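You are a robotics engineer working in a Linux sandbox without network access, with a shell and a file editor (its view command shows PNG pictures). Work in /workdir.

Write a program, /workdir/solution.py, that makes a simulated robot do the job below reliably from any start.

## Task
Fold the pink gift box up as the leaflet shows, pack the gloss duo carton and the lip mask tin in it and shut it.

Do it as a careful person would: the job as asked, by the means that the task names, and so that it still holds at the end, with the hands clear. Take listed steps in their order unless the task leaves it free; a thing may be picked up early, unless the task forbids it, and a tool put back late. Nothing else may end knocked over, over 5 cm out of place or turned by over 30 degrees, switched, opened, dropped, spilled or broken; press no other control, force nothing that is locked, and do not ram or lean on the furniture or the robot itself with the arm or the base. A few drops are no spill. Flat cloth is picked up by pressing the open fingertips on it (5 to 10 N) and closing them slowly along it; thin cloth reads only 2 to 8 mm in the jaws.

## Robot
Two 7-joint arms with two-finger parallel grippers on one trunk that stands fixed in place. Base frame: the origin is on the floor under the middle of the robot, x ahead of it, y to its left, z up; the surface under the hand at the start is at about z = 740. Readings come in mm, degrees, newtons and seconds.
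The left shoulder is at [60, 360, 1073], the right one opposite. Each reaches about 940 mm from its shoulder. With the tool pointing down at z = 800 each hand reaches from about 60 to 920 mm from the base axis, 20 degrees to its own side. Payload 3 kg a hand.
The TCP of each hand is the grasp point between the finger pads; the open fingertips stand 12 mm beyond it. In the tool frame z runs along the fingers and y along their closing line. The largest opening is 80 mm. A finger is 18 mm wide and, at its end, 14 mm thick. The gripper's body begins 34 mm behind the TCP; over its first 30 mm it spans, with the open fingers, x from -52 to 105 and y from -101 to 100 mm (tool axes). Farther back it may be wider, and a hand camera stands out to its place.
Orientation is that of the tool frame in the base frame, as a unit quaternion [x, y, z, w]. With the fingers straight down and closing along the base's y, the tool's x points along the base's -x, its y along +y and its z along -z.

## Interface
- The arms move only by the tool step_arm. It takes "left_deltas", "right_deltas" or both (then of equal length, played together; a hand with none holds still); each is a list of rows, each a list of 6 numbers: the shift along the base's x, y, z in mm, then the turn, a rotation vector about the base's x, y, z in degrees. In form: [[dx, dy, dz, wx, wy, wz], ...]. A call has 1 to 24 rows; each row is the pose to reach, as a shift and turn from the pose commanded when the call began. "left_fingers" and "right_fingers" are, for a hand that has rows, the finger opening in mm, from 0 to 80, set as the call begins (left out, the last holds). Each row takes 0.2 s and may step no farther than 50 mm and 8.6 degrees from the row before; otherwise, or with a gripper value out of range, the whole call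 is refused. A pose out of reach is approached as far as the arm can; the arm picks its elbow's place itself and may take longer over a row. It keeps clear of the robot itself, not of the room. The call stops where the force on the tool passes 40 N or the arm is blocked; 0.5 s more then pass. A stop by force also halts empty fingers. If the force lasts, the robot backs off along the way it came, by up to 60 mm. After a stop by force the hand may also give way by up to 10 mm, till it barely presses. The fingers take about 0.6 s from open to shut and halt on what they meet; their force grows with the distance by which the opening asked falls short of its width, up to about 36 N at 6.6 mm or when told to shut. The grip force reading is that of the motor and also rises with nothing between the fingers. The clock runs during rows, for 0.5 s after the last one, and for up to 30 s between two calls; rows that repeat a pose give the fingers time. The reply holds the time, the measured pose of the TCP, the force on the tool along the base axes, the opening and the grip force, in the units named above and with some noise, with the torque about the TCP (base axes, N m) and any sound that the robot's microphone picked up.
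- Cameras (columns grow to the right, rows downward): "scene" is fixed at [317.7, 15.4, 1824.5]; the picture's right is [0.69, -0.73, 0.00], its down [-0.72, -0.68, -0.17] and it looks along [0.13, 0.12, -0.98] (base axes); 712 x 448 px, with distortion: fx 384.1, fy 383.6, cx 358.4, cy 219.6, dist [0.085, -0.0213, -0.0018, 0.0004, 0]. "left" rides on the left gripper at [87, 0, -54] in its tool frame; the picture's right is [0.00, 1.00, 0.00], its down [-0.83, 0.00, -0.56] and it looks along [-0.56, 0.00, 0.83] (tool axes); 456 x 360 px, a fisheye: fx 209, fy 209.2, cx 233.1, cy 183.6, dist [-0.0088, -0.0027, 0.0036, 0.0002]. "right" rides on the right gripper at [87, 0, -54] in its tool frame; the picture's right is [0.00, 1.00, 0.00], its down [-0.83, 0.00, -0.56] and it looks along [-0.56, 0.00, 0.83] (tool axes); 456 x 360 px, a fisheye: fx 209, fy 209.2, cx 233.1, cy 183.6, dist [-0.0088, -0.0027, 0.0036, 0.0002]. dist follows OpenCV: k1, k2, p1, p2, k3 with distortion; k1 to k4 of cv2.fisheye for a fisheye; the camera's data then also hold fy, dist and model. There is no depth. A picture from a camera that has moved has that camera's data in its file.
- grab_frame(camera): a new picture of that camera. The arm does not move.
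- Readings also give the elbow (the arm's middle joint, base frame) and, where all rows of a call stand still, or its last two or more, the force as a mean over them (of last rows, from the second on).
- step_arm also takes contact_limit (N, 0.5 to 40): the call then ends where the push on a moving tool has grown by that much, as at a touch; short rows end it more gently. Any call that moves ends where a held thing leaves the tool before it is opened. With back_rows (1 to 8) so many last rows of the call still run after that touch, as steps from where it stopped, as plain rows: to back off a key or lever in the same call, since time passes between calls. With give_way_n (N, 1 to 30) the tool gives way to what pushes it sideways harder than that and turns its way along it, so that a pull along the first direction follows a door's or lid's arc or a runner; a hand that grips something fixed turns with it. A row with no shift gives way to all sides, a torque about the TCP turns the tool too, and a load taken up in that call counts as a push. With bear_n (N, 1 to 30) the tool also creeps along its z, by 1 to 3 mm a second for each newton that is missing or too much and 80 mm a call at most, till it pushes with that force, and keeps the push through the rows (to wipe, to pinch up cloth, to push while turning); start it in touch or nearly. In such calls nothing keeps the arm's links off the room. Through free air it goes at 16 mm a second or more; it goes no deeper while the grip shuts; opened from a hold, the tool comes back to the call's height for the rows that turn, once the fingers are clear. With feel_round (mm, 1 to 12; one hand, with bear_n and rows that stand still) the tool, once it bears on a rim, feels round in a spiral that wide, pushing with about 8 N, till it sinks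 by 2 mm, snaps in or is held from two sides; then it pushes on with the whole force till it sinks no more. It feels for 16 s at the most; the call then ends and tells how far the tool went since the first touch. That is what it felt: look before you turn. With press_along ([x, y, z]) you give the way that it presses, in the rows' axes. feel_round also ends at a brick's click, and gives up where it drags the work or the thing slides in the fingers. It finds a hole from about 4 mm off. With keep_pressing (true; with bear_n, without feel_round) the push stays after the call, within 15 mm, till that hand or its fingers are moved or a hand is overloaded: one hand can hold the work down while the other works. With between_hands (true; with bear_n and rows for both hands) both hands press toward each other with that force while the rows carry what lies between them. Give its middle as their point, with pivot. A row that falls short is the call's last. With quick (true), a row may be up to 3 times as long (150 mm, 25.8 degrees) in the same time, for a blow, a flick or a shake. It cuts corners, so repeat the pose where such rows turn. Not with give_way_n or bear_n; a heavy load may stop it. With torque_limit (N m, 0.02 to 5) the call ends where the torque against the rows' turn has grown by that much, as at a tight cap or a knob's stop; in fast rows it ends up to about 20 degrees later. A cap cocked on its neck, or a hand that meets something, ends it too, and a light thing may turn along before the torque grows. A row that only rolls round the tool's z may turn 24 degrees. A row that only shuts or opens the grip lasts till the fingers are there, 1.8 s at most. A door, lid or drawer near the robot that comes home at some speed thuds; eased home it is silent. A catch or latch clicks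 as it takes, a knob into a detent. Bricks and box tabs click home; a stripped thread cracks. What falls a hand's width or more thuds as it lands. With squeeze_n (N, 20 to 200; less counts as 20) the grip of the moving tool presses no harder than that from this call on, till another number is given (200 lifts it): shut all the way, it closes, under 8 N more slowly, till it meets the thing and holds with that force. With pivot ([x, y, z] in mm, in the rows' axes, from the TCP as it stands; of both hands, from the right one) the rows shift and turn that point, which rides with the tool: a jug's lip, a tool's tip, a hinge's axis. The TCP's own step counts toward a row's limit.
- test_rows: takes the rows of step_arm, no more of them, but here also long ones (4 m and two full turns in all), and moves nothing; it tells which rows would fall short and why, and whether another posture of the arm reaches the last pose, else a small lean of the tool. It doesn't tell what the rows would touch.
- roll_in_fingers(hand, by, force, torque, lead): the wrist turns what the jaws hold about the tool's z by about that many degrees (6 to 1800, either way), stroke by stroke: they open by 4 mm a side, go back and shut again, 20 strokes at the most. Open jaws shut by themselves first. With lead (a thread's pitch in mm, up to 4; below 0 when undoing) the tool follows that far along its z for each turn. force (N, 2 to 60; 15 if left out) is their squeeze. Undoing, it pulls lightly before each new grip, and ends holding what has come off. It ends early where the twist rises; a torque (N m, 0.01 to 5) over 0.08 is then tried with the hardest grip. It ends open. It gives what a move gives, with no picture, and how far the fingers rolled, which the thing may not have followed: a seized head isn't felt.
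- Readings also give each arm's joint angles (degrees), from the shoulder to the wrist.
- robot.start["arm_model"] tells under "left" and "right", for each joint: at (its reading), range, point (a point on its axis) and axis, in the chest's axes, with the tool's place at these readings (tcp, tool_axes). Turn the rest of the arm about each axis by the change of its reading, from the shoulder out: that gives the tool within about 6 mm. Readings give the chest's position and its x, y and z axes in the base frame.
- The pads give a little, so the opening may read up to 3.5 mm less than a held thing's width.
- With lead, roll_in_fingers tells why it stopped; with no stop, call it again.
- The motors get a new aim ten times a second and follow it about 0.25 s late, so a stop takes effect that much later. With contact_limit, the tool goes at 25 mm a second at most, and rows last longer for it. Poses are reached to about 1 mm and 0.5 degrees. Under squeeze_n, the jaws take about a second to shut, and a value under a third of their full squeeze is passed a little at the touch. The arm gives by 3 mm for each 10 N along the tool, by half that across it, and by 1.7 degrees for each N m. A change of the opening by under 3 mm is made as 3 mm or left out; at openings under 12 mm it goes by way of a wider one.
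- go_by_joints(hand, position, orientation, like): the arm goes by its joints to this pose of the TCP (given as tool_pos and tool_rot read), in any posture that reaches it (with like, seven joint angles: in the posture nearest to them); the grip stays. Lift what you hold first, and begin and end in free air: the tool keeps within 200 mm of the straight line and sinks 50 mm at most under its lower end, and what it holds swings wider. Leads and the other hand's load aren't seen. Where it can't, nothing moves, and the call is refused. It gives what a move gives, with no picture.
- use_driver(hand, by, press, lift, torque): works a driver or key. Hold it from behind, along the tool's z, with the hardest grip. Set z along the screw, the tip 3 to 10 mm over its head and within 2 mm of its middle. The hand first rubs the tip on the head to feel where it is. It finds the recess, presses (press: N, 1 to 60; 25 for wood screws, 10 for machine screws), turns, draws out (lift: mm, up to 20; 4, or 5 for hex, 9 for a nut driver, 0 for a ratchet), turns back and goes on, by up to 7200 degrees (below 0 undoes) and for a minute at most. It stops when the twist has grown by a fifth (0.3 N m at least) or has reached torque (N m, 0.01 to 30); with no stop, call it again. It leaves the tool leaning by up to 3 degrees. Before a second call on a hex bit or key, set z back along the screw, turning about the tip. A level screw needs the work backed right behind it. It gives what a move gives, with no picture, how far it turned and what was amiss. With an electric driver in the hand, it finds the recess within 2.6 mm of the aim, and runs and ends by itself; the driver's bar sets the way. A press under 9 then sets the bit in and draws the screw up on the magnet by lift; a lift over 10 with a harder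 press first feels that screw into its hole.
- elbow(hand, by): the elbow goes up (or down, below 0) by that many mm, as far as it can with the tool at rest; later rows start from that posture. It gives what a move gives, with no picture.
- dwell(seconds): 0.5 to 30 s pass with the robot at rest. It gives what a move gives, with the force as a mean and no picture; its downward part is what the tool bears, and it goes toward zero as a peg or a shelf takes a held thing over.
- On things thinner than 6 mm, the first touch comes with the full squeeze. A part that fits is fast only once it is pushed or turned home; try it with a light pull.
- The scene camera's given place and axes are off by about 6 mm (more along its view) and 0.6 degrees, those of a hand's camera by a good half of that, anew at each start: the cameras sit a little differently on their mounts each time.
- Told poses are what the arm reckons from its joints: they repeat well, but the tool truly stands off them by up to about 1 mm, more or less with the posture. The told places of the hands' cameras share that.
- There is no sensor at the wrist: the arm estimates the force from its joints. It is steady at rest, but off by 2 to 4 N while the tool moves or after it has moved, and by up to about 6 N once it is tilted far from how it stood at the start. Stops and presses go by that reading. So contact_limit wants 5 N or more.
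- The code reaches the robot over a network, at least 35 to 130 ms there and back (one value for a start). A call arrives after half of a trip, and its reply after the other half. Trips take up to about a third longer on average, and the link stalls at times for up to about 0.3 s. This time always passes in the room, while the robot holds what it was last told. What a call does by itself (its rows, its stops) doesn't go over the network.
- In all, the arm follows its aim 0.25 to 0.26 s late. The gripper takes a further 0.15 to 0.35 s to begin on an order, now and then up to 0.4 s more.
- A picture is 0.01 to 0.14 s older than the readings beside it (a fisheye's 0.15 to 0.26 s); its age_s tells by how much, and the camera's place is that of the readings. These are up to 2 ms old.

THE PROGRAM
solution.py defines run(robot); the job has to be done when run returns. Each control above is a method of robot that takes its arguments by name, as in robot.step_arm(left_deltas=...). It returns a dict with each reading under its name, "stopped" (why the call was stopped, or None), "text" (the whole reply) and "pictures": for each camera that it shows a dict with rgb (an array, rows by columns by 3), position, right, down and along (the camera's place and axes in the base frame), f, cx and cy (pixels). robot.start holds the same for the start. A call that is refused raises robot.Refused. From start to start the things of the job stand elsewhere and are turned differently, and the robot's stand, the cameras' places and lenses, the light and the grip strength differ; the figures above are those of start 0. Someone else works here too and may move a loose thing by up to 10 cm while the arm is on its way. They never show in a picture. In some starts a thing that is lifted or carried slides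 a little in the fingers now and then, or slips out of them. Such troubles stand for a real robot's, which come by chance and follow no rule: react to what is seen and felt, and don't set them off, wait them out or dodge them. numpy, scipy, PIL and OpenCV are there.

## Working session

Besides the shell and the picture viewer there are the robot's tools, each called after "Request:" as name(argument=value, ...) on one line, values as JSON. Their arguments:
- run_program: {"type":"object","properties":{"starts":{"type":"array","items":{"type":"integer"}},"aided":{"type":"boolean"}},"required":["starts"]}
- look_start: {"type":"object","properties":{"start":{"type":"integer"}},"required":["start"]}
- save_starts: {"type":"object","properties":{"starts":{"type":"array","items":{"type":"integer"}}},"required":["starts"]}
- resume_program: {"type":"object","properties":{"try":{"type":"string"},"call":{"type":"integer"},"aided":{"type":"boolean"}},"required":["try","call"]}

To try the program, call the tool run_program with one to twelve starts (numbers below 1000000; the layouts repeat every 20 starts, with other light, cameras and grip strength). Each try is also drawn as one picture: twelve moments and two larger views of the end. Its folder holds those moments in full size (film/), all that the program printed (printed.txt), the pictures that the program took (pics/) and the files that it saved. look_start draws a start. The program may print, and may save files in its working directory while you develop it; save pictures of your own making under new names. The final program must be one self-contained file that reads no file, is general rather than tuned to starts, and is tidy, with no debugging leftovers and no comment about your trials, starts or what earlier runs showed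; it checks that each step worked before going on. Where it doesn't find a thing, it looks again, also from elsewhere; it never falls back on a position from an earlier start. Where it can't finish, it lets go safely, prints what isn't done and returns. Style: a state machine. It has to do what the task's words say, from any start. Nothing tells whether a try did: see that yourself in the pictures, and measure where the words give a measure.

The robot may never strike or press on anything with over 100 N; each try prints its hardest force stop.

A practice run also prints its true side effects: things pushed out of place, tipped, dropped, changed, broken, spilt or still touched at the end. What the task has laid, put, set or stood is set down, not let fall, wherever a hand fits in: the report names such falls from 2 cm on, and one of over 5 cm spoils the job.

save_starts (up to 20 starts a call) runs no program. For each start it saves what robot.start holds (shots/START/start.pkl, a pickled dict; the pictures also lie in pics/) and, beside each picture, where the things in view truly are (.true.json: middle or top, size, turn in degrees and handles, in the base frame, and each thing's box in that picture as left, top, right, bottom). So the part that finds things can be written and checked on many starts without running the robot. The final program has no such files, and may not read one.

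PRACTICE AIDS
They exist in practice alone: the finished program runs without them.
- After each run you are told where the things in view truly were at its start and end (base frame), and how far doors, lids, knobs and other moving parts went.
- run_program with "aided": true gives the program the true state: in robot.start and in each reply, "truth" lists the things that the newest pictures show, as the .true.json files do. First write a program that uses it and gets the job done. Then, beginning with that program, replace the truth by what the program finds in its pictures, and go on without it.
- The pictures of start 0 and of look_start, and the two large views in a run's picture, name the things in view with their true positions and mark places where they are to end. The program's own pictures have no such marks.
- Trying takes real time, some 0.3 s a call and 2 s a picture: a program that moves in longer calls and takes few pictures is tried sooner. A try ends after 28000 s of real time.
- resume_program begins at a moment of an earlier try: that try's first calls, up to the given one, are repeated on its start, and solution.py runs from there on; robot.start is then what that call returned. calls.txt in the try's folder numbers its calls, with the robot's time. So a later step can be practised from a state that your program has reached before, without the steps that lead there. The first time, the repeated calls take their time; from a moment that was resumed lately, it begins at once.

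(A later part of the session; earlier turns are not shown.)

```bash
SHORT={'front':'F','top':'T','inner':'I','back':'B','lid':'L','flap':'P','side':'s','front ear':'fe','back ear':'be','wing':'w'}
def I(v): return '('+','.join(str(int(round(x))) for x in v)+')'
def short(c): return SHORT[c] if isinstance(c,str) else SHORT[c[0]]+('n' if c[1]<0 else 'f')
RANGE=np.array([[-164.0, 164.0], [-99.0, 99.0], [-164.0, 164.0], [6.0, 174.0], [-164.0, 164.0], [-33.0, 179.0], [-209.0, 119.0]])
OUT=[]
def say(*a):
    OUT.append(' '.join(map(str,a)))
    if ECHO: print(*a)
ECHO=True
class Proxy:
    def __init__(s,robot,n0=0):
        s.r=robot; s.n=n0; s.start=robot.start; s.Refused=robot.Refused; s.truth={}; s.note(robot.start); s.loud=False; s.last=robot.start; s.joints=[]; s.job=None
    def note(s,r):
        for t in r.get('truth') or []: s.truth[t['name']]=t
    def __getattr__(s,name):
        f=getattr(s.r,name)
        def g(**k):
            r=f(**k); s.n+=1; s.note(r)
            if name!='grab_frame':
                for h in C.HANDS:
                    q=np.array(r[h+'_joint angles']); rg=RANGE; m=np.minimum(q-rg[:,0],rg[:,1]-q)
                    d=np.linalg.norm(np.subtract(r[h+'_tool_pos'],s.last[h+'_tool_pos'])); de=np.linalg.norm(np.subtract(r[h+'_elbow'],s.last[h+'_elbow']))
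                    if (m.min()<3 and d>20) or de>d+150: say(f'   j{s.n} {h[0]}',I(q),f'm{m.min():.0f} elbow {de:.0f} tool {d:.0f}')
                    s.joints.append((s.n,h,q,r[h+'_tool_pos'],r[h+'_elbow'],r[h+'_force']))
                s.last=r
            ex=[l for l in r['text'].split('\n') if not l.startswith(('clock','left_','right_','chest','left joints allow','right joints allow','stops so far')) and 'as much as was asked' not in l]
            if name=='grab_frame': ex=[l for l in ex if 'heard' in l]
            if ex: say('   #',s.n,[l[:100].replace('; the commanded pose is now the me','') for l in ex])
            if s.loud and name!='grab_frame': s.job.status()
            return r
        return g
def true_box(T):
    b=T['pink gift box']; box=C.Box(*b['centre'][:2],C.wrap(b['yaw']+270))
    far='left' if box.axes[1,1]>0 else 'right'; near='right' if far=='left' else 'left'
    for c in C.CREASES:
        if isinstance(c,str): n={'front':'front wall','top':'wall top','inner':'inner wall','back':'back wall','lid':'lid','flap':'lid flap'}[c]
        else: n=(far if c[1]>0 else near)+' '+{'wing':'lid wing'}.get(c[0],c[0])
        box.folds[c]=T.get('pink gift box '+n,{}).get('now',0.0)
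    return box
class Dev(C.Job):
    watch=(); stop=None; log=None; loud=(); now=None
    def status(s):
        o=f'     {s.arms.robot.n}'
        r=s.arms.robot.last
        for h,t in ((s.front,'F'),(s.rear,'L')):
            if np.abs(np.subtract(r[h+'_tool_pos'],getattr(s,'_p'+h,0))).max()<0.7 and np.abs(np.subtract(r[h+'_force'],getattr(s,'_f'+h,0))).max()<3 and abs(r[h+'_gripper_width']-getattr(s,'_w'+h,0))<1: continue
            setattr(s,'_p'+h,r[h+'_tool_pos']); setattr(s,'_f'+h,r[h+'_force']); setattr(s,'_w'+h,r[h+'_gripper_width'])
            p=np.array(r[h+'_tool_pos'])+C.Rotation.from_quat(r[h+'_tool_rot']).apply([0,0,12])
            o+=f" {t} {I(s.box.local(p))} {I(np.array(r[h+'_force'])@s.box.axes)} w{r[h+'_gripper_width']:.0f} g{r[h+'_grasp_force']:.0f}"
        if s.watch:
            P=s.arms.robot; P.grab_frame(camera=s.front); tb=true_box(P.truth); o+=' '+' '.join(f'{short(c)}={tb.folds[c]:.0f}' for c in s.watch)+f" {I(s.box.local(tb.origin)[:2])} t{P.truth['pink gift box']['tilt']}"
        say(o)
    def look(s,hands=C.HANDS):
        views=super().look(hands); P=s.arms.robot
        st={h:(s.arms.pose(h)[0],s.arms.pose(h)[1].as_quat(),s.arms.opening(h)) for h in C.HANDS}
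        s.log.append(dict(n=P.n,state=s.now,before=(s.box.pose.copy(),dict(s.box.folds)),expected=None,creases=[],mounts=dict(s.mounts),views=[(v.hand,v.picture,st) for v in views],
            goods={g.name:P.truth.get(g.name) for g in C.GOODS}))
        return views
    def track(s,views,expected=None):
        P=s.arms.robot; aided='truth' in P.start; creases=list(expected or ()); rec=s.log[-1]; rec.update(expected=dict(expected or {}),creases=creases)
        if aided: tb=true_box(P.truth); rec['truth']=(tb.pose,tb.folds)
        t=time.process_time(); moved=super().track(views,expected); t=time.process_time()-t; rec['after']=(s.box.pose.copy(),dict(s.box.folds))
        slow=f' {t:.0f}s' if t>2.5 or (t>1 and not creases) else ''
        if aided:
            e=s.box.pose-tb.pose; e[2]=C.wrap(e[2])
            if creases or abs(e).max()>2.5 or slow or moved>5: say(f'  {P.n} err{e} moved {moved:.0f}',' '.join(f'{short(c)}={s.box.folds[c]:.0f}/{tb.folds[c]:.0f}' for c in C.CREASES if c in creases or abs(tb.folds[c]-s.box.folds[c])>9)+slow)
        elif creases or moved>5 or slow: say(f'  {P.n} moved {moved:.0f}',' '.join(f'{short(c)}={s.box.folds[c]:.0f}' for c in creases)+slow)
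        return moved
    def enter(s,state):
        P=s.arms.robot; new=s.now!=state.__name__; s.now=state.__name__; P.loud=s.now in s.loud
        if new: say(f"[{P.n}] t={s.arms.reply['clock']:.0f} {s.now}",I(s.box.pose))
        d={k:v for k,v in s.__dict__.items() if k not in('arms','log','stop','loud','saved','watch','step')}
        s.saved[P.n]=pickle.dumps((d,{h:(a[0],a[1].as_quat()) for h,a in s.arms.aims.items()},P.truth,s.arms.clicks,s.step.__name__))
        if s.now==s.stop: raise SystemExit
        try: return super().enter(state)
        except C.Trouble as e: say(f'!! {P.n} {s.now}: {str(e)[:110]}',[f.lineno for f in traceback.extract_tb(e.__traceback__)][2:]); s.status(); raise
def restore(job,P,src,n):
    d,aims,P.truth,job.arms.clicks,step=pickle.loads(pickle.load(open(f'/workdir/runs/{src}/states.pkl','rb'))[n])
    job.__dict__.update(d); job.step=getattr(job,step); job.arms.aims={h:C.Pose(p,C.Rotation.from_quat(q)) for h,(p,q) in aims.items()}
def run(robot,stop=None,resume=None,loud=(),cls=Dev,state=None,watch=(),echo=True):
    global ECHO; ECHO=echo; OUT.clear()
    P=Proxy(robot,resume[1] if resume else 0); job=cls(P); P.job=job
    job.stop,job.loud,job.log,job.saved=stop,loud,[],{}
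    first=None; job.watch=watch
    if resume:
        restore(job,P,*resume); first=getattr(job,state or job.now); job.now=None
    try: job.run(first); print('DONE',P.n)
    except SystemExit: pass
    except Exception as e: print(P.n,repr(e)[:200],[(f.name,f.lineno) for f in traceback.extract_tb(e.__traceback__)][-4:]); job.status()
    finally:
        pickle.dump(job.saved,open('states.pkl','wb')); pickle.dump(job.log,open('looks.pkl','wb')); pickle.dump(P.joints,open('joints.pkl','wb')); open('log.txt','w').write('\n'.join(OUT)+'\n')
E
./mk.sh "echo=False"; sed -n '/def shut_lid/,/def recover/p' src/g_job.py; python3 -m pyflakes core.py 2>&1 | head
```

```text
    def shut_lid(self):
        """Bring the lid down with one finger behind the back wall, while the other hand tucks the flap in."""
        def straddle(b):
            if b < 57:
                lean, reach = np.interp(b, [10, 45, 57], [55, 38, 41]), np.interp(b, [0, 20, 45, 57], [125, 115, 76, 71])
                off = HALF_CARD + 14 * max(0, sin(90 - b - lean))
                return self.in_line((0, -END_HINGE + reach * sin(b) - off * cos(b), WALL + reach * cos(b) + off * sin(b)), -lean, ahead=40)
            gap = HALF_CARD - 3 * cos(b) + 12.5 * sin(b)
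            return self.in_line((0, -84.5, 33), b - 90 - math.degrees(math.asin(gap / 80)), ahead=-40)

        def nose(v, z, lean=45):
            return self.abreast(front, (0, v, z), lean, top=9)

        if self.box.folds["back"] > 80 and self.box.folds["back"] + self.box.folds["lid"] > 172:
            return None
        self.begin(self.shut_lid, {"back": 88, "lid": 94, "flap": 85})
        arms, front, rear = self.arms, self.front, self.rear
        self.steady_front()
        arms.move({rear: [self.in_line((0, -260, 230), -30, ahead=40), self.in_line((0, -170, 210), -40, ahead=40),
                          self.in_line((0, -160, 165), -55, ahead=40)]}, {rear: 80})
        arms.move({rear: [straddle(b) for b in range(0, 46, 5)]}, step=12, settle=1)
        arms.move({rear: [straddle(b) for b in (50, 57, 62, 66)]}, step=8, settle=1)
        arms.move({front: [nose(76, 70, 65), nose(112, 74, 58), nose(112, 112), nose(92, 108)]}, step=12)
        arms.move({rear: [straddle(70)]}, step=5)
        arms.move({front: [nose(91, 93), nose(86, 82), nose(72, 77), nose(59, 74)]}, step=5, settle=1)
        arms.move({rear: [straddle(b) for b in (72, 75, 77, 79, 80)],
                   front: [nose(60, 71), nose(61, 67), nose(62, 64), nose(63, 63), nose(63, 63)]}, step=15, settle=1)
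        arms.move({front: [nose(80, 66), nose(110, 72), nose(130, 100)]}, step=10)
        arms.move({rear: [straddle(b) for b in (85, 90, 92)]}, step=3, settle=1)
        arms.wait(5)
        away = self.box.axes @ [0, -1, 0]
        arms.move({rear: [shifted(arms.aims[rear], 6 * away + 5 * UP), shifted(arms.aims[rear], 30 * away + 80 * UP)]}, step=15)
        self.inspect()
        return self.shut_lid

    def recover(self):
python3.13: No module named pyflakes
```

```bash
cd /workdir && ls && cat build.sh mk.sh && wc -l src/*.py && cat src/a_base.py src/b_model.py
```

```text
__pycache__
build.sh
core.py
dbg.py
dev.py
exp.py
kin.py
lib.py
looks.py
mk.sh
mont.py
pics
pr.sh
runs
shots
solution.py
src
src_v1
start0
t_cal.py
t_edge.py
t_find.py
t_find2.py
t_fit.py
t_kin.py
t_leaf.py
t_rect.py
t_shape.py
tmp
vis.py
#!/bin/bash
cd /workdir; cat src/[a-z]_*.py > core.py
#!/bin/bash
# usage: mk.sh "args for dev.run"
cd /workdir; ./build.sh; python3 -c "import core" || exit 1
cat > solution.py <<F
import sys
sys.path.insert(0,'/workdir')
import dev
def run(robot):
    dev.run(robot,$1)
F
   54 src/a_base.py
  128 src/b_model.py
  217 src/c_view.py
  120 src/d_find.py
  116 src/e_arms.py
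  283 src/f_bench.py
  396 src/g_job.py
 1314 total
"""Fold a mailer box from its flat blank, pack a carton and a tin in it and shut it.

Box frame: the origin lies on the table under the middle of the box's floor, v runs toward the
front wall, u across it away from the robot, z up. Lengths are in mm, angles in degrees.
"""
import math
import re
from collections import Counter, namedtuple
from contextlib import suppress
from functools import cached_property

import cv2
import numpy as np
from scipy.spatial.transform import Rotation

TABLE_Z = 740.0
UP = np.array([0.0, 0.0, 1.0])
HANDS = ("left", "right")
NEAR, FAR = -1, 1


class Trouble(Exception):
    """A step went wrong; it may be tried again after a new look."""


class GiveUp(Exception):
    """The job cannot be finished."""


def sin(degrees):
    return math.sin(math.radians(degrees))


def cos(degrees):
    return math.cos(math.radians(degrees))


def unit(vectors):
    vectors = np.asarray(vectors, float)
    return vectors / (np.linalg.norm(vectors, axis=-1, keepdims=True) + 1e-12)


def turn(axis, degrees):
    return Rotation.from_rotvec(unit(axis) * math.radians(degrees))


def wrap(degrees, period=360):
    return (degrees + period / 2) % period - period / 2


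def grid(*axes):
    return np.stack(np.meshgrid(*axes, indexing="ij"), -1)


# ---------------------------------------------------------------- the card

HALF_CARD = 1.3
SIDE_HINGE, SIDE_EDGE = 91.5, 137.0
END_HINGE, EAR_HINGE = 81.5, 78.5
TOP_HINGE, INNER_HINGE, INNER_EDGE = 126.5, 133.5, 177.5
LID_HINGE, FLAP_HINGE, FLAP_EDGE = -127.0, -280.0, -316.0
WING_HINGE, WING_EDGE = 87.0, 123.5
WALL = 45.5


class Panel:
    """A convex piece of the blank. Its outline starts and ends on the crease that carries it."""

    def __init__(self, parent, outward, outline, creases=()):
        self.parent = parent
        self.outline = np.array(outline, float)
        self.pivot = np.r_[self.outline[0], HALF_CARD]
        self.axis = np.cross(np.r_[outward, 0.0], UP)
        sides = np.roll(self.outline, -1, 0) - self.outline
        self.normals = unit(sides[:, ::-1] * [1, -1])
        self.normals *= np.sign(((self.outline - self.outline.mean(0)) * self.normals).sum(1))[:, None]
        self.limits = (self.outline * self.normals).sum(1)
        rim = []
        for i, side in enumerate(sides):
            count = int(np.linalg.norm(side) / 5)
            is_cut = i not in creases and i != len(sides) - 1
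            for k in range(count if count > 1 else 0):
                point = self.outline[i] + side * (k + 1) / (count + 1)
                rim.append((*point, HALF_CARD, *self.normals[i], 0, is_cut))
        self.rim = np.array(rim)
        contour = (self.outline[:, None] + np.linspace(0, 1, 7)[:-1, None] * sides[:, None]).reshape(-1, 2)
        self.contour = np.c_[contour, np.full(len(contour), HALF_CARD)]

    def covers(self, points, margin=0):
        return (points[:, :2] @ self.normals.T <= self.limits + margin).all(1)


def cut_blank():
    def mirrored(half):
        return half + [(-u, v) for u, v in half[::-1]]

    panels = {
        "floor": Panel(None, (0, 1), mirrored([(SIDE_HINGE, -END_HINGE), (SIDE_HINGE, END_HINGE)]), (0, 1, 2)),
        "front": Panel("floor", (0, 1), mirrored([(92, END_HINGE), (92, TOP_HINGE)]), (1,)),
        "top": Panel("front", (0, 1), mirrored([(88, TOP_HINGE), (88, INNER_HINGE)]), (1,)),
        "inner": Panel("top", (0, 1), mirrored([(88.5, INNER_HINGE), (86, INNER_EDGE)])),
        "back": Panel("floor", (0, -1), mirrored([(92, -END_HINGE), (92, LID_HINGE)]), (1,)),
        "lid": Panel("back", (0, -1), mirrored([(WING_HINGE, LID_HINGE), (WING_HINGE, FLAP_HINGE)]), (0, 1, 2)),
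        "flap": Panel("lid", (0, -1), mirrored([(82, FLAP_HINGE), (70.3, FLAP_EDGE)])),
    }
    side = [(SIDE_HINGE, -EAR_HINGE), (SIDE_EDGE, -EAR_HINGE), (SIDE_EDGE, EAR_HINGE), (SIDE_HINGE, EAR_HINGE)]
    front_ear = [(95, EAR_HINGE), (95, 137.5), (124, 137.5), (135, 119), (135, EAR_HINGE)]
    back_ear = [(95, -EAR_HINGE), (95, -130.4), (125, -130.4), (135, -110), (135, -EAR_HINGE)]
    wing = [(WING_HINGE, -132), (101, -139), (114, -154), (WING_EDGE, -174), (WING_EDGE, -259), (WING_HINGE, -273)]
    for e in (NEAR, FAR):
        flip = np.array([e, 1])
        panels["side", e] = Panel("floor", (e, 0), side * flip, (0, 2))
        panels["front ear", e] = Panel(("side", e), (0, 1), front_ear * flip)
        panels["back ear", e] = Panel(("side", e), (0, -1), back_ear * flip)
        panels["wing", e] = Panel("lid", (e, 0), wing * flip)
    tabs = panels["inner"].rim
    panels["inner"].rim = tabs[(tabs[:, 4] < 0.9) | (abs(abs(tabs[:, 0]) - 49) > 21)]
    return panels


PANELS = cut_blank()
CREASES = [name for name in PANELS if name != "floor"]
SIDES, BACK_EARS, FRONT_EARS, WINGS = ([(kind, FAR), (kind, NEAR)] for kind in ("side", "back ear", "front ear", "wing"))


class Box:
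    """Where the box lies and how far each crease is folded."""

    def __init__(self, x, y, heading, folds=None):
        self.pose = np.array([x, y, heading], float)
        self.folds = dict(folds) if folds else dict.fromkeys(CREASES, 0.0)

    @property
    def origin(self):
        return np.r_[self.pose[:2], TABLE_Z]

    @property
    def axes(self):
        v = np.array([cos(self.pose[2]), sin(self.pose[2]), 0])
        u = np.cross(v, UP)
        return np.column_stack([u if u[0] > 0 else -u, v, UP])

    def world(self, points):
        return self.origin + np.asarray(points, float) @ self.axes.T

    def local(self, points):
        return (np.asarray(points, float) - self.origin) @ self.axes

    def offset_from(self, other):
        """How far either end of the blank lies from the other box's, across and along it."""
        ends = np.array([(0, END_HINGE, 0), (0, FLAP_HINGE, 0)])
        return abs(other.local(self.world(ends)) - ends).max(0)[:2]

    def short_of(self, angle, creases):
        return [crease for crease in creases if self.folds[crease] < angle]

    def frames(self):
        """For each panel, the map (R, t) from the flat blank's coordinates to the base frame."""
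        frames = {"floor": (self.axes, self.origin)}
        for name in CREASES:
            panel = PANELS[name]
            R, t = frames[panel.parent]
            fold = cv2.Rodrigues(panel.axis * math.radians(self.folds[name]))[0]
            frames[name] = R @ fold, t + R @ (panel.pivot - fold @ panel.pivot)
        return frames

    def height(self):
        return max((PANELS[name].outline @ R[2, :2]).max() + t[2] for name, (R, t) in self.frames().items()) - TABLE_Z


def first_hit(frames, eye, targets, but=None):
    """Along each ray from the eye, where the card is first met: 1 is at the target, inf nowhere."""
    nearest = np.full(len(targets), np.inf)
    for name, (R, t) in frames.items():
        if name != but:
            start, rays = (eye - t) @ R, (targets - eye) @ R
            along = (HALF_CARD - start[2]) / (rays[:, 2] + 1e-9)
            met = (along > 0) & (along < nearest) & PANELS[name].covers(start + along[:, None] * rays, 0.5)
            nearest[met] = along[met]
    return nearest
```

```bash
cd /workdir && cat src/c_view.py src/d_find.py
```

```text
# ---------------------------------------------------------------- pictures

def hand_boxes(opening, with_camera):
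    """Boxes (low and high corner, tool frame) that enclose a hand."""
    gap = opening / 2
    boxes = [((-36, -106, -110), (36, 106, -31))]
    for inner, outer, x, z in ((gap - 2, gap + 18, 12, (-12, 14)), (gap + 2, gap + 48, 16, (-36, -8))):
        boxes += [((-x, inner, z[0]), (x, outer, z[1])), ((-x, -outer, z[0]), (x, -inner, z[1]))]
    if with_camera:
        boxes += [((-58, -30, -120), (112, 30, -36)), ((-80, -80, -350), (80, 80, -110))]
    return np.array(boxes, float)


class View:
    """A hand camera's picture, with its colours measured against the grey of the table."""

    def __init__(self, hand, picture, hands, mount):
        self.hand, self.picture = hand, picture
        self.hands = [(p, r.as_matrix(), hand_boxes(w, h != hand)) for h, (p, r, w) in hands.items()]
        self.aim(mount)
        rgb = cv2.GaussianBlur(picture["rgb"].astype(np.float32), (0, 0), 0.7) + 4
        red, blue = np.log(rgb[..., 0] / rgb[..., 1]), np.log(rgb[..., 2] / rgb[..., 1])
        grey = (rgb[..., 1] > 60) & (np.hypot(red, blue) < 0.22)
        red0, blue0 = (np.median(red[grey]), np.median(blue[grey])) if grey.any() else (0.0, 0.0)
        self.red, self.blue = red - red0, blue - blue0
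        self.light = np.log(rgb.mean(2))
        hue = np.clip((self.blue + 0.2) / 0.12, 0, 1) * np.clip((0.55 - self.blue) / 0.15, 0, 1)
        self.pink = np.clip((self.red - 0.08) / 0.16, 0, 1) * hue
        self.rose = (rgb[..., 0] * math.exp(-red0) - rgb[..., 1]) * hue

    def aim(self, mount):
        """Correct the given camera by its mount's error: a shift and a turn in its own axes."""
        axes = np.column_stack([self.picture[k] for k in ("right", "down", "along")])
        self.eye = np.asarray(self.picture["position"]) + axes @ mount[:3]
        self.axes = axes @ cv2.Rodrigues(np.radians(mount[3:]))[0]

    def project(self, points):
        c, k = self.picture, self.picture["dist"]
        ray = (points - self.eye) @ self.axes
        radius = np.hypot(ray[..., 0], ray[..., 1]) + 1e-9
        angle = np.arctan2(radius, ray[..., 2])
        a2 = angle * angle
        scale = angle * (1 + a2 * (k[0] + a2 * (k[1] + a2 * (k[2] + a2 * k[3])))) / radius
        return ray[..., :2] * scale[..., None] * [c["f"], c["fy"]] + [c["cx"], c["cy"]]

    def in_frame(self, pixels):
        size = np.array(self.light.shape[::-1])
        return (abs(pixels - size / 2) < size / 2 - 5).all(-1) & (np.linalg.norm(pixels - size / 2, axis=-1) < 0.47 * size[0])

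    def sees(self, points):
        """Which points lie in the picture and not behind a hand."""
        seen = self.in_frame(self.project(points))
        for position, R, boxes in self.hands:
            start, rays = (self.eye - position) @ R, (points - self.eye) @ R + 1e-9
            for low, high in boxes:
                a, b = (low - start) / rays, (high - start) / rays
                enter, leave = np.minimum(a, b).max(-1), np.maximum(a, b).min(-1)
                seen &= (enter > leave) | (leave < 0) | (enter > 1)
        return seen

    @cached_property
    def evidence(self):
        """For each pixel, whether it speaks for the card or against it; 0 where a hand is in the way."""
        c = self.picture
        offsets = (grid(*map(np.arange, self.pink.shape))[..., ::-1] - [c["cx"], c["cy"]]) / c["f"]
        angle = np.linalg.norm(offsets[::2, ::2], axis=-1, keepdims=True)
        rays = np.concatenate([unit(offsets[::2, ::2]) * np.sin(angle), np.cos(angle)], -1) @ self.axes.T
        reach = (self.eye[2] - TABLE_Z) / np.maximum(-rays[..., 2:], 0.3)
        seen = cv2.resize(np.uint8(self.sees(self.eye + reach * rays)), self.pink.shape[::-1])
        return (self.pink - 0.5) * seen

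    @staticmethod
    def read(image, pixels):
        flat = pixels.reshape(-1, 2).astype(np.float32)
        rows = np.resize(flat, (len(flat) // 1024 + 1, 1024, 2)) if len(flat) else np.zeros((1, 1, 2), np.float32)
        values = cv2.remap(image.astype(np.float32, copy=False), rows, None, cv2.INTER_LINEAR)
        return values.ravel()[:len(flat)].reshape(pixels.shape[:-1])

    def at(self, image, points):
        return self.read(image, self.project(points))


# ---------------------------------------------------------------- fitting the box to pictures

Edges = namedtuple("Edges", "name flat pixels normals open_behind beyond")


def visible_edges(frames, view, names):
    """Points of the panels' rims that show as edges, each with a step outward in the picture.

    A step is a pixel or, seen from close by, about a millimetre."""
    found = []
    for name in names:
        R, t = frames[name]
        rim = PANELS[name].rim
        flat, outward, is_cut = rim[:, :3].copy(), rim[:, 3:6] @ R.T, rim[:, 6] > 0
        rays = unit(flat @ R.T + t - view.eye)
        facing = -rays @ R[:, 2]
        flat[:, 2] += HALF_CARD * np.sign(facing) * is_cut
        along = np.cross(R[:, 2], outward)
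        across = unit(np.cross(rays, along))
        across *= np.sign((across * outward).sum(1))[:, None]
        flat += HALF_CARD * (across @ R) * ~is_cut[:, None]
        points = flat @ R.T + t
        beyond = points + 4 * across
        distance = np.linalg.norm(points - view.eye, axis=1)
        behind = (first_hit(frames, view.eye, beyond, name) - 1) * distance
        keep = (abs(facing) > 0.1) & (first_hit(frames, view.eye, points - across, name) > 1 - 2 / distance)
        keep &= (np.isinf(behind) | (is_cut & (behind > 8))) & view.sees(beyond) & view.sees(points - 3 * across)
        if keep.any():
            points, along, beyond = points[keep], along[keep], beyond[keep]
            pixels = view.project(points)
            normals = unit((view.project(points + along) - pixels)[:, ::-1] * [1, -1])
            normals *= np.sign(((view.project(beyond) - pixels) * normals).sum(1))[:, None]
            normals *= np.maximum(1, 1.1 * view.picture["f"] / distance[keep])[:, None]
            found.append(Edges(name, flat[keep], pixels, normals, np.isinf(behind[keep]), beyond))
    return found


def contrast(view, edges, reach):
    """How much the card's colour falls off across each edge, at offsets up to reach steps."""
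    offsets = np.arange(-reach - 1.5, reach + 1.6, 0.5)
    rose = view.read(view.rose, edges.pixels[:, None] + offsets[:, None] * edges.normals[:, None])
    fall = (rose[:, :-6] - rose[:, 6:]) / np.maximum(rose.max(1, keepdims=True), 8)
    return offsets[3:-3], np.where(edges.open_behind[:, None], fall, abs(fall))


def locate_edges(view, edges, reach):
    """For each edge point, the offset in steps at which the picture has it, and a weight."""
    offsets, fall = contrast(view, edges, reach)
    best = (fall * (1 - 0.3 * (offsets / reach) ** 2)).argmax(1)
    strength = fall[np.arange(len(fall)), best]
    peak = np.maximum(fall - 0.6 * strength[:, None], 0) * (abs(offsets - offsets[best, None]) <= 1.5)
    weight = np.clip((strength - 0.12) / 0.25, 0, 1) * (abs(offsets[best]) < reach)
    return peak @ offsets / (peak.sum(1) + 1e-9), weight * np.where(edges.open_behind, 1, 0.3)


def refine(box, views, creases=(), reaches=(8, 5, 3, 2.5), mounts=None):
    """Fit the box's pose, the given creases and, if given, the camera mounts to the edges seen.

    Returns the share of the box's outline that the pictures bear out."""
    creases, hands = list(creases), list(mounts or ())
    spread = np.r_[np.array([0.8, 0.8, 0.3]) * (30 if hands else 1), [4] * len(creases), ([3] * 3 + [0.35] * 3) * len(hands)]
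    values = np.concatenate([box.pose, [box.folds[c] for c in creases]] + [mounts[h] for h in hands])
    prior = np.r_[values[:3 + len(creases)], np.zeros(6 * len(hands))]

    def apply(values):
        box.pose = values[:3].copy()
        box.folds.update(zip(creases, values[3:]))
        for hand, mount in zip(hands, values[3 + len(creases):].reshape(-1, 6)):
            mounts[hand] = mount.copy()
        for view in views if hands else ():
            view.aim(mounts[view.hand])
        return box.frames()

    def across(frames):
        return np.concatenate([(view.project(e.flat @ frames[e.name][0].T + frames[e.name][1]) * e.normals).sum(1)
                               / (e.normals ** 2).sum(1) for view, e in seen])

    for reach in reaches:
        frames = apply(values)
        seen = [(view, e) for view in views for e in visible_edges(frames, view, PANELS)]
        outline = np.concatenate([e.open_behind for _, e in seen] + [[]]) > 0
        if outline.sum() < 30:
            return 0.0
        offsets, weights = map(np.concatenate, zip(*(locate_edges(view, e, reach) for view, e in seen)))
        here = across(frames)
        slopes = np.column_stack([(across(apply(values + step)) - here) / 0.05 for step in 0.05 * np.eye(len(values))])
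        change = np.zeros(len(values))
        for scale in np.geomspace(reach, max(0.6, reach / 6), 5):
            misses = offsets - slopes @ change
            weighted = slopes.T * weights / (1 + (misses / scale) ** 2) ** 2
            change = np.linalg.solve(weighted @ slopes + np.diag(spread ** -2.0),
                                     weighted @ offsets + (prior - values) / spread ** 2)
        values = values + change
    apply(values)
    return float(((abs(offsets - slopes @ change) < 1.5) & (weights > 0.3))[outline].mean())


def agreement(box, views, names):
    """How well the pictures bear out the box's silhouette and the edges of the named panels."""
    frames, score = box.frames(), 0.0
    for view in views:
        mask = np.zeros(view.pink.shape, np.uint8)
        for name, (R, t) in frames.items():
            cv2.fillPoly(mask, [np.int32(16 * view.project(PANELS[name].contour @ R.T + t))], 1, shift=4)
        score += (view.evidence * mask).sum() / 8
        for edges in visible_edges(frames, view, names):
            score += (np.minimum(contrast(view, edges, 1)[1].max(1), 0.5) - 0.2).sum()
    return score


def scan_crease(box, views, crease):
    """Set one crease to the angle that suits the pictures best."""
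    carried = [crease]
    carried += (name for name in CREASES if PANELS[name].parent in carried)
    expected = box.folds[crease]

    def score(angle):
        box.folds[crease] = angle
        return agreement(box, views, carried) - min(abs(angle - expected), 30) / 10

    coarse = max(np.r_[expected, np.arange(0, 125, 6)], key=score)
    box.folds[crease] = max(coarse + np.arange(-4, 5, 2), key=score)


def fit(box, views, creases=()):
    """Measure the box's pose and the given creases. Returns the share of its outline that is borne out."""
    share = refine(box, views)
    for _ in range(3 if creases else 0):
        before = dict(box.folds)
        for crease in sorted(creases, key=CREASES.index):
            scan_crease(box, views, crease)
        share = refine(box, views, creases, (4, 3, 2.5))
        if max(abs(box.folds[crease] - before[crease]) for crease in creases) < 8:
            break
    return share


# ---------------------------------------------------------------- finding things on the table

CELL = 5.0
TABLE = grid(np.arange(0, 1100, CELL), np.arange(-850, 950, CELL), [TABLE_Z])[:, :, 0]
GOOD_HEIGHT = 19.0
CARTON_LENGTH, CARTON_WIDTH, TIN_WIDTH = 115.0, 48.0, 52.0

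Place = namedtuple("Place", "centre heading")


def search(box, views, headings):
    """Put the box where, of all places and these headings, its shadow best covers the pink."""
    evidence = [np.float32((view.at(view.pink, TABLE) - 0.5) * view.sees(TABLE)) for view in views]
    evidence = [cv2.copyMakeBorder(image, *[70] * 4, cv2.BORDER_CONSTANT) for image in evidence]
    patch = (box.origin + grid(*[CELL * np.arange(-70, 71)] * 2, [0])).reshape(-1, 3)
    best = -np.inf, box.pose
    for heading in headings:
        frames = Box(*box.pose[:2], heading, box.folds).frames()
        shadows = [np.float32(first_hit(frames, view.eye, patch) < 1).reshape(141, 141) for view in views]
        score = sum(cv2.matchTemplate(image, shadow, cv2.TM_CCORR) for image, shadow in zip(evidence, shadows))
        if score.max() > best[0]:
            best = score.max(), np.r_[TABLE[np.unravel_index(score.argmax(), score.shape)][:2], heading]
    box.pose = best[1]


def find_box(box, views, most_turn=180):
    """Find the box anywhere in view. Returns the share of its outline that is borne out."""
    search(box, views, box.pose[2] + np.arange(-most_turn, most_turn + 1, 10))
    search(box, views, box.pose[2] + np.arange(-8, 9, 2))
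    return refine(box, views, reaches=(10, 6, 4, 2.5, 2.5))


def follow_box(box, views, expected):
    """The box as it now is, with the expected folds measured; None if the pictures do not bear it out."""
    creases = [crease for crease in expected if crease != "inner"]
    guesses = [{**box.folds, **expected}, box.folds] if expected else [box.folds]
    best, least = None, 0.5
    for moved in (False, True):
        for folds in guesses:
            guess = Box(*box.pose, folds)
            if moved:
                find_box(guess, views, 40)
            share = fit(guess, views, creases)
            if share > least:
                best, least = guess, share + 0.1
            if least > 0.95:
                return best
    return best


def lines_across(starts, most_slant):
    """Points along straight lines over the table, by slant, by x at y = 0, and by y."""
    slants = np.tan(np.radians(np.arange(-most_slant, most_slant + 0.1, 1.0)))
    slant, start, y = np.moveaxis(grid(slants, starts, np.arange(-350, 450, 10.0)), -1, 0)
    return np.stack([start + slant * y, y, np.full_like(y, TABLE_Z)], -1)


def find_table_edge(views):
    """Points along the table's near edge, where the dark floor ends; None if it does not show."""
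    lines, steps, counts = lines_across(np.arange(170, 560, 2.0), 12), 0, 1
    for view in views:
        light, seen = np.exp(view.at(view.light, lines)), view.in_frame(view.project(lines))
        step = np.minimum((light[:, 4:] - light[:, :-4]) / np.percentile(light, 80), 0.5)
        steps, counts = steps + (step * seen[:, 2:-2]).sum(-1), counts + seen[:, 2:-2].sum(-1)
    score = steps / counts
    return lines[:, 2:-2][np.unravel_index(score.argmax(), score.shape)] if score.max() > 0.12 else None


def find_leaflet_foot(views, nearest):
    """Points along the dark line on which the leaflet stands; None if it does not show."""
    lines, darks, counts = lines_across(np.arange(nearest, nearest + 300, 4.0), 22), 0, 1e-9
    for view in views:
        dark = cv2.morphologyEx(view.light, cv2.MORPH_BLACKHAT, np.ones((7, 7))) * (view.pink < 0.5)
        seen = view.sees(lines)
        darks, counts = darks + np.minimum(view.at(dark, lines), 0.12) * seen, counts + seen
    marked = darks / counts > 0.05
    score = (darks / counts * marked).sum(-1)
    best = np.unravel_index(score.argmax(), score.shape)
    return lines[best][marked[best]] if marked[best].sum() > 20 else None


def find_carton(view):
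    """The blue patch of the carton's size that shows both at its foot's and at its top's height."""
    coarse = (view.at(view.blue, TABLE + [0, 0, GOOD_HEIGHT / 2]) > 0.6) & view.sees(TABLE)
    density = cv2.blur(np.float32(coarse), (13, 13))
    patch = TABLE[np.unravel_index(density.argmax(), density.shape)] + grid(*[np.arange(-125, 126.0)] * 2, [0])[:, :, 0]
    blue = np.minimum(*(view.at(view.blue, patch + [0, 0, z]) for z in (1, GOOD_HEIGHT))) > 0.55
    blue = cv2.morphologyEx(np.uint8(blue & view.sees(patch)), cv2.MORPH_CLOSE, np.ones((9, 9)))
    count, labels, stats, _ = cv2.connectedComponentsWithStats(blue)
    if count < 2:
        return None
    spots = patch[labels == 1 + stats[1:, cv2.CC_STAT_AREA].argmax(), :2]
    centre, (a, b), angle = cv2.minAreaRect(np.float32(spots))
    if abs(max(a, b) - CARTON_LENGTH) > 14 or abs(min(a, b) - CARTON_WIDTH) > 12:
        return None
    return Place(np.array(centre), wrap(angle if a > b else angle + 90, 180))


def find_tin(view):
    """The pale disc of the tin's size, darker all round, with pink print in its middle."""
    rays = np.array([(cos(a), sin(a), 0) for a in range(0, 360, 15)])
    centres = TABLE[view.sees(TABLE)] + [0, 0, GOOD_HEIGHT]
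    middle, inner, outer = (view.project(centres[:, None] + radius * rays) for radius in (7, 19, TIN_WIDTH / 2 + 4))
    step = np.clip(view.read(view.light, inner) - view.read(view.light, outer), -0.2, 0.4)
    red = view.read(view.red, inner)
    tint = np.hypot(red, view.read(view.blue, inner)).mean(1)
    printed = view.read(view.red, middle).mean(1) - red.mean(1)
    score = (step.mean(1) - 0.7 * step.std(1) - np.maximum(tint - 0.1, 0)) * np.clip(printed / 0.04, 0, 1)
    if score.max() < 0.11:
        return None
    centre = centres[score.argmax()]
    radii = np.arange(TIN_WIDTH / 2 - 8, TIN_WIDTH / 2 + 8, 0.5)
    for _ in range(3):
        light = view.at(view.light, centre + radii[:, None, None] * rays)
        rim = radii[2:-2][(light[:-4] - light[4:]).argmax(0)]
        kept = abs(rim - np.median(rim)) < 5
        centre[:2] += np.linalg.lstsq(np.c_[rays[kept, :2], np.ones(kept.sum())], rim[kept], rcond=None)[0][:2]
    return Place(centre[:2], None)
```

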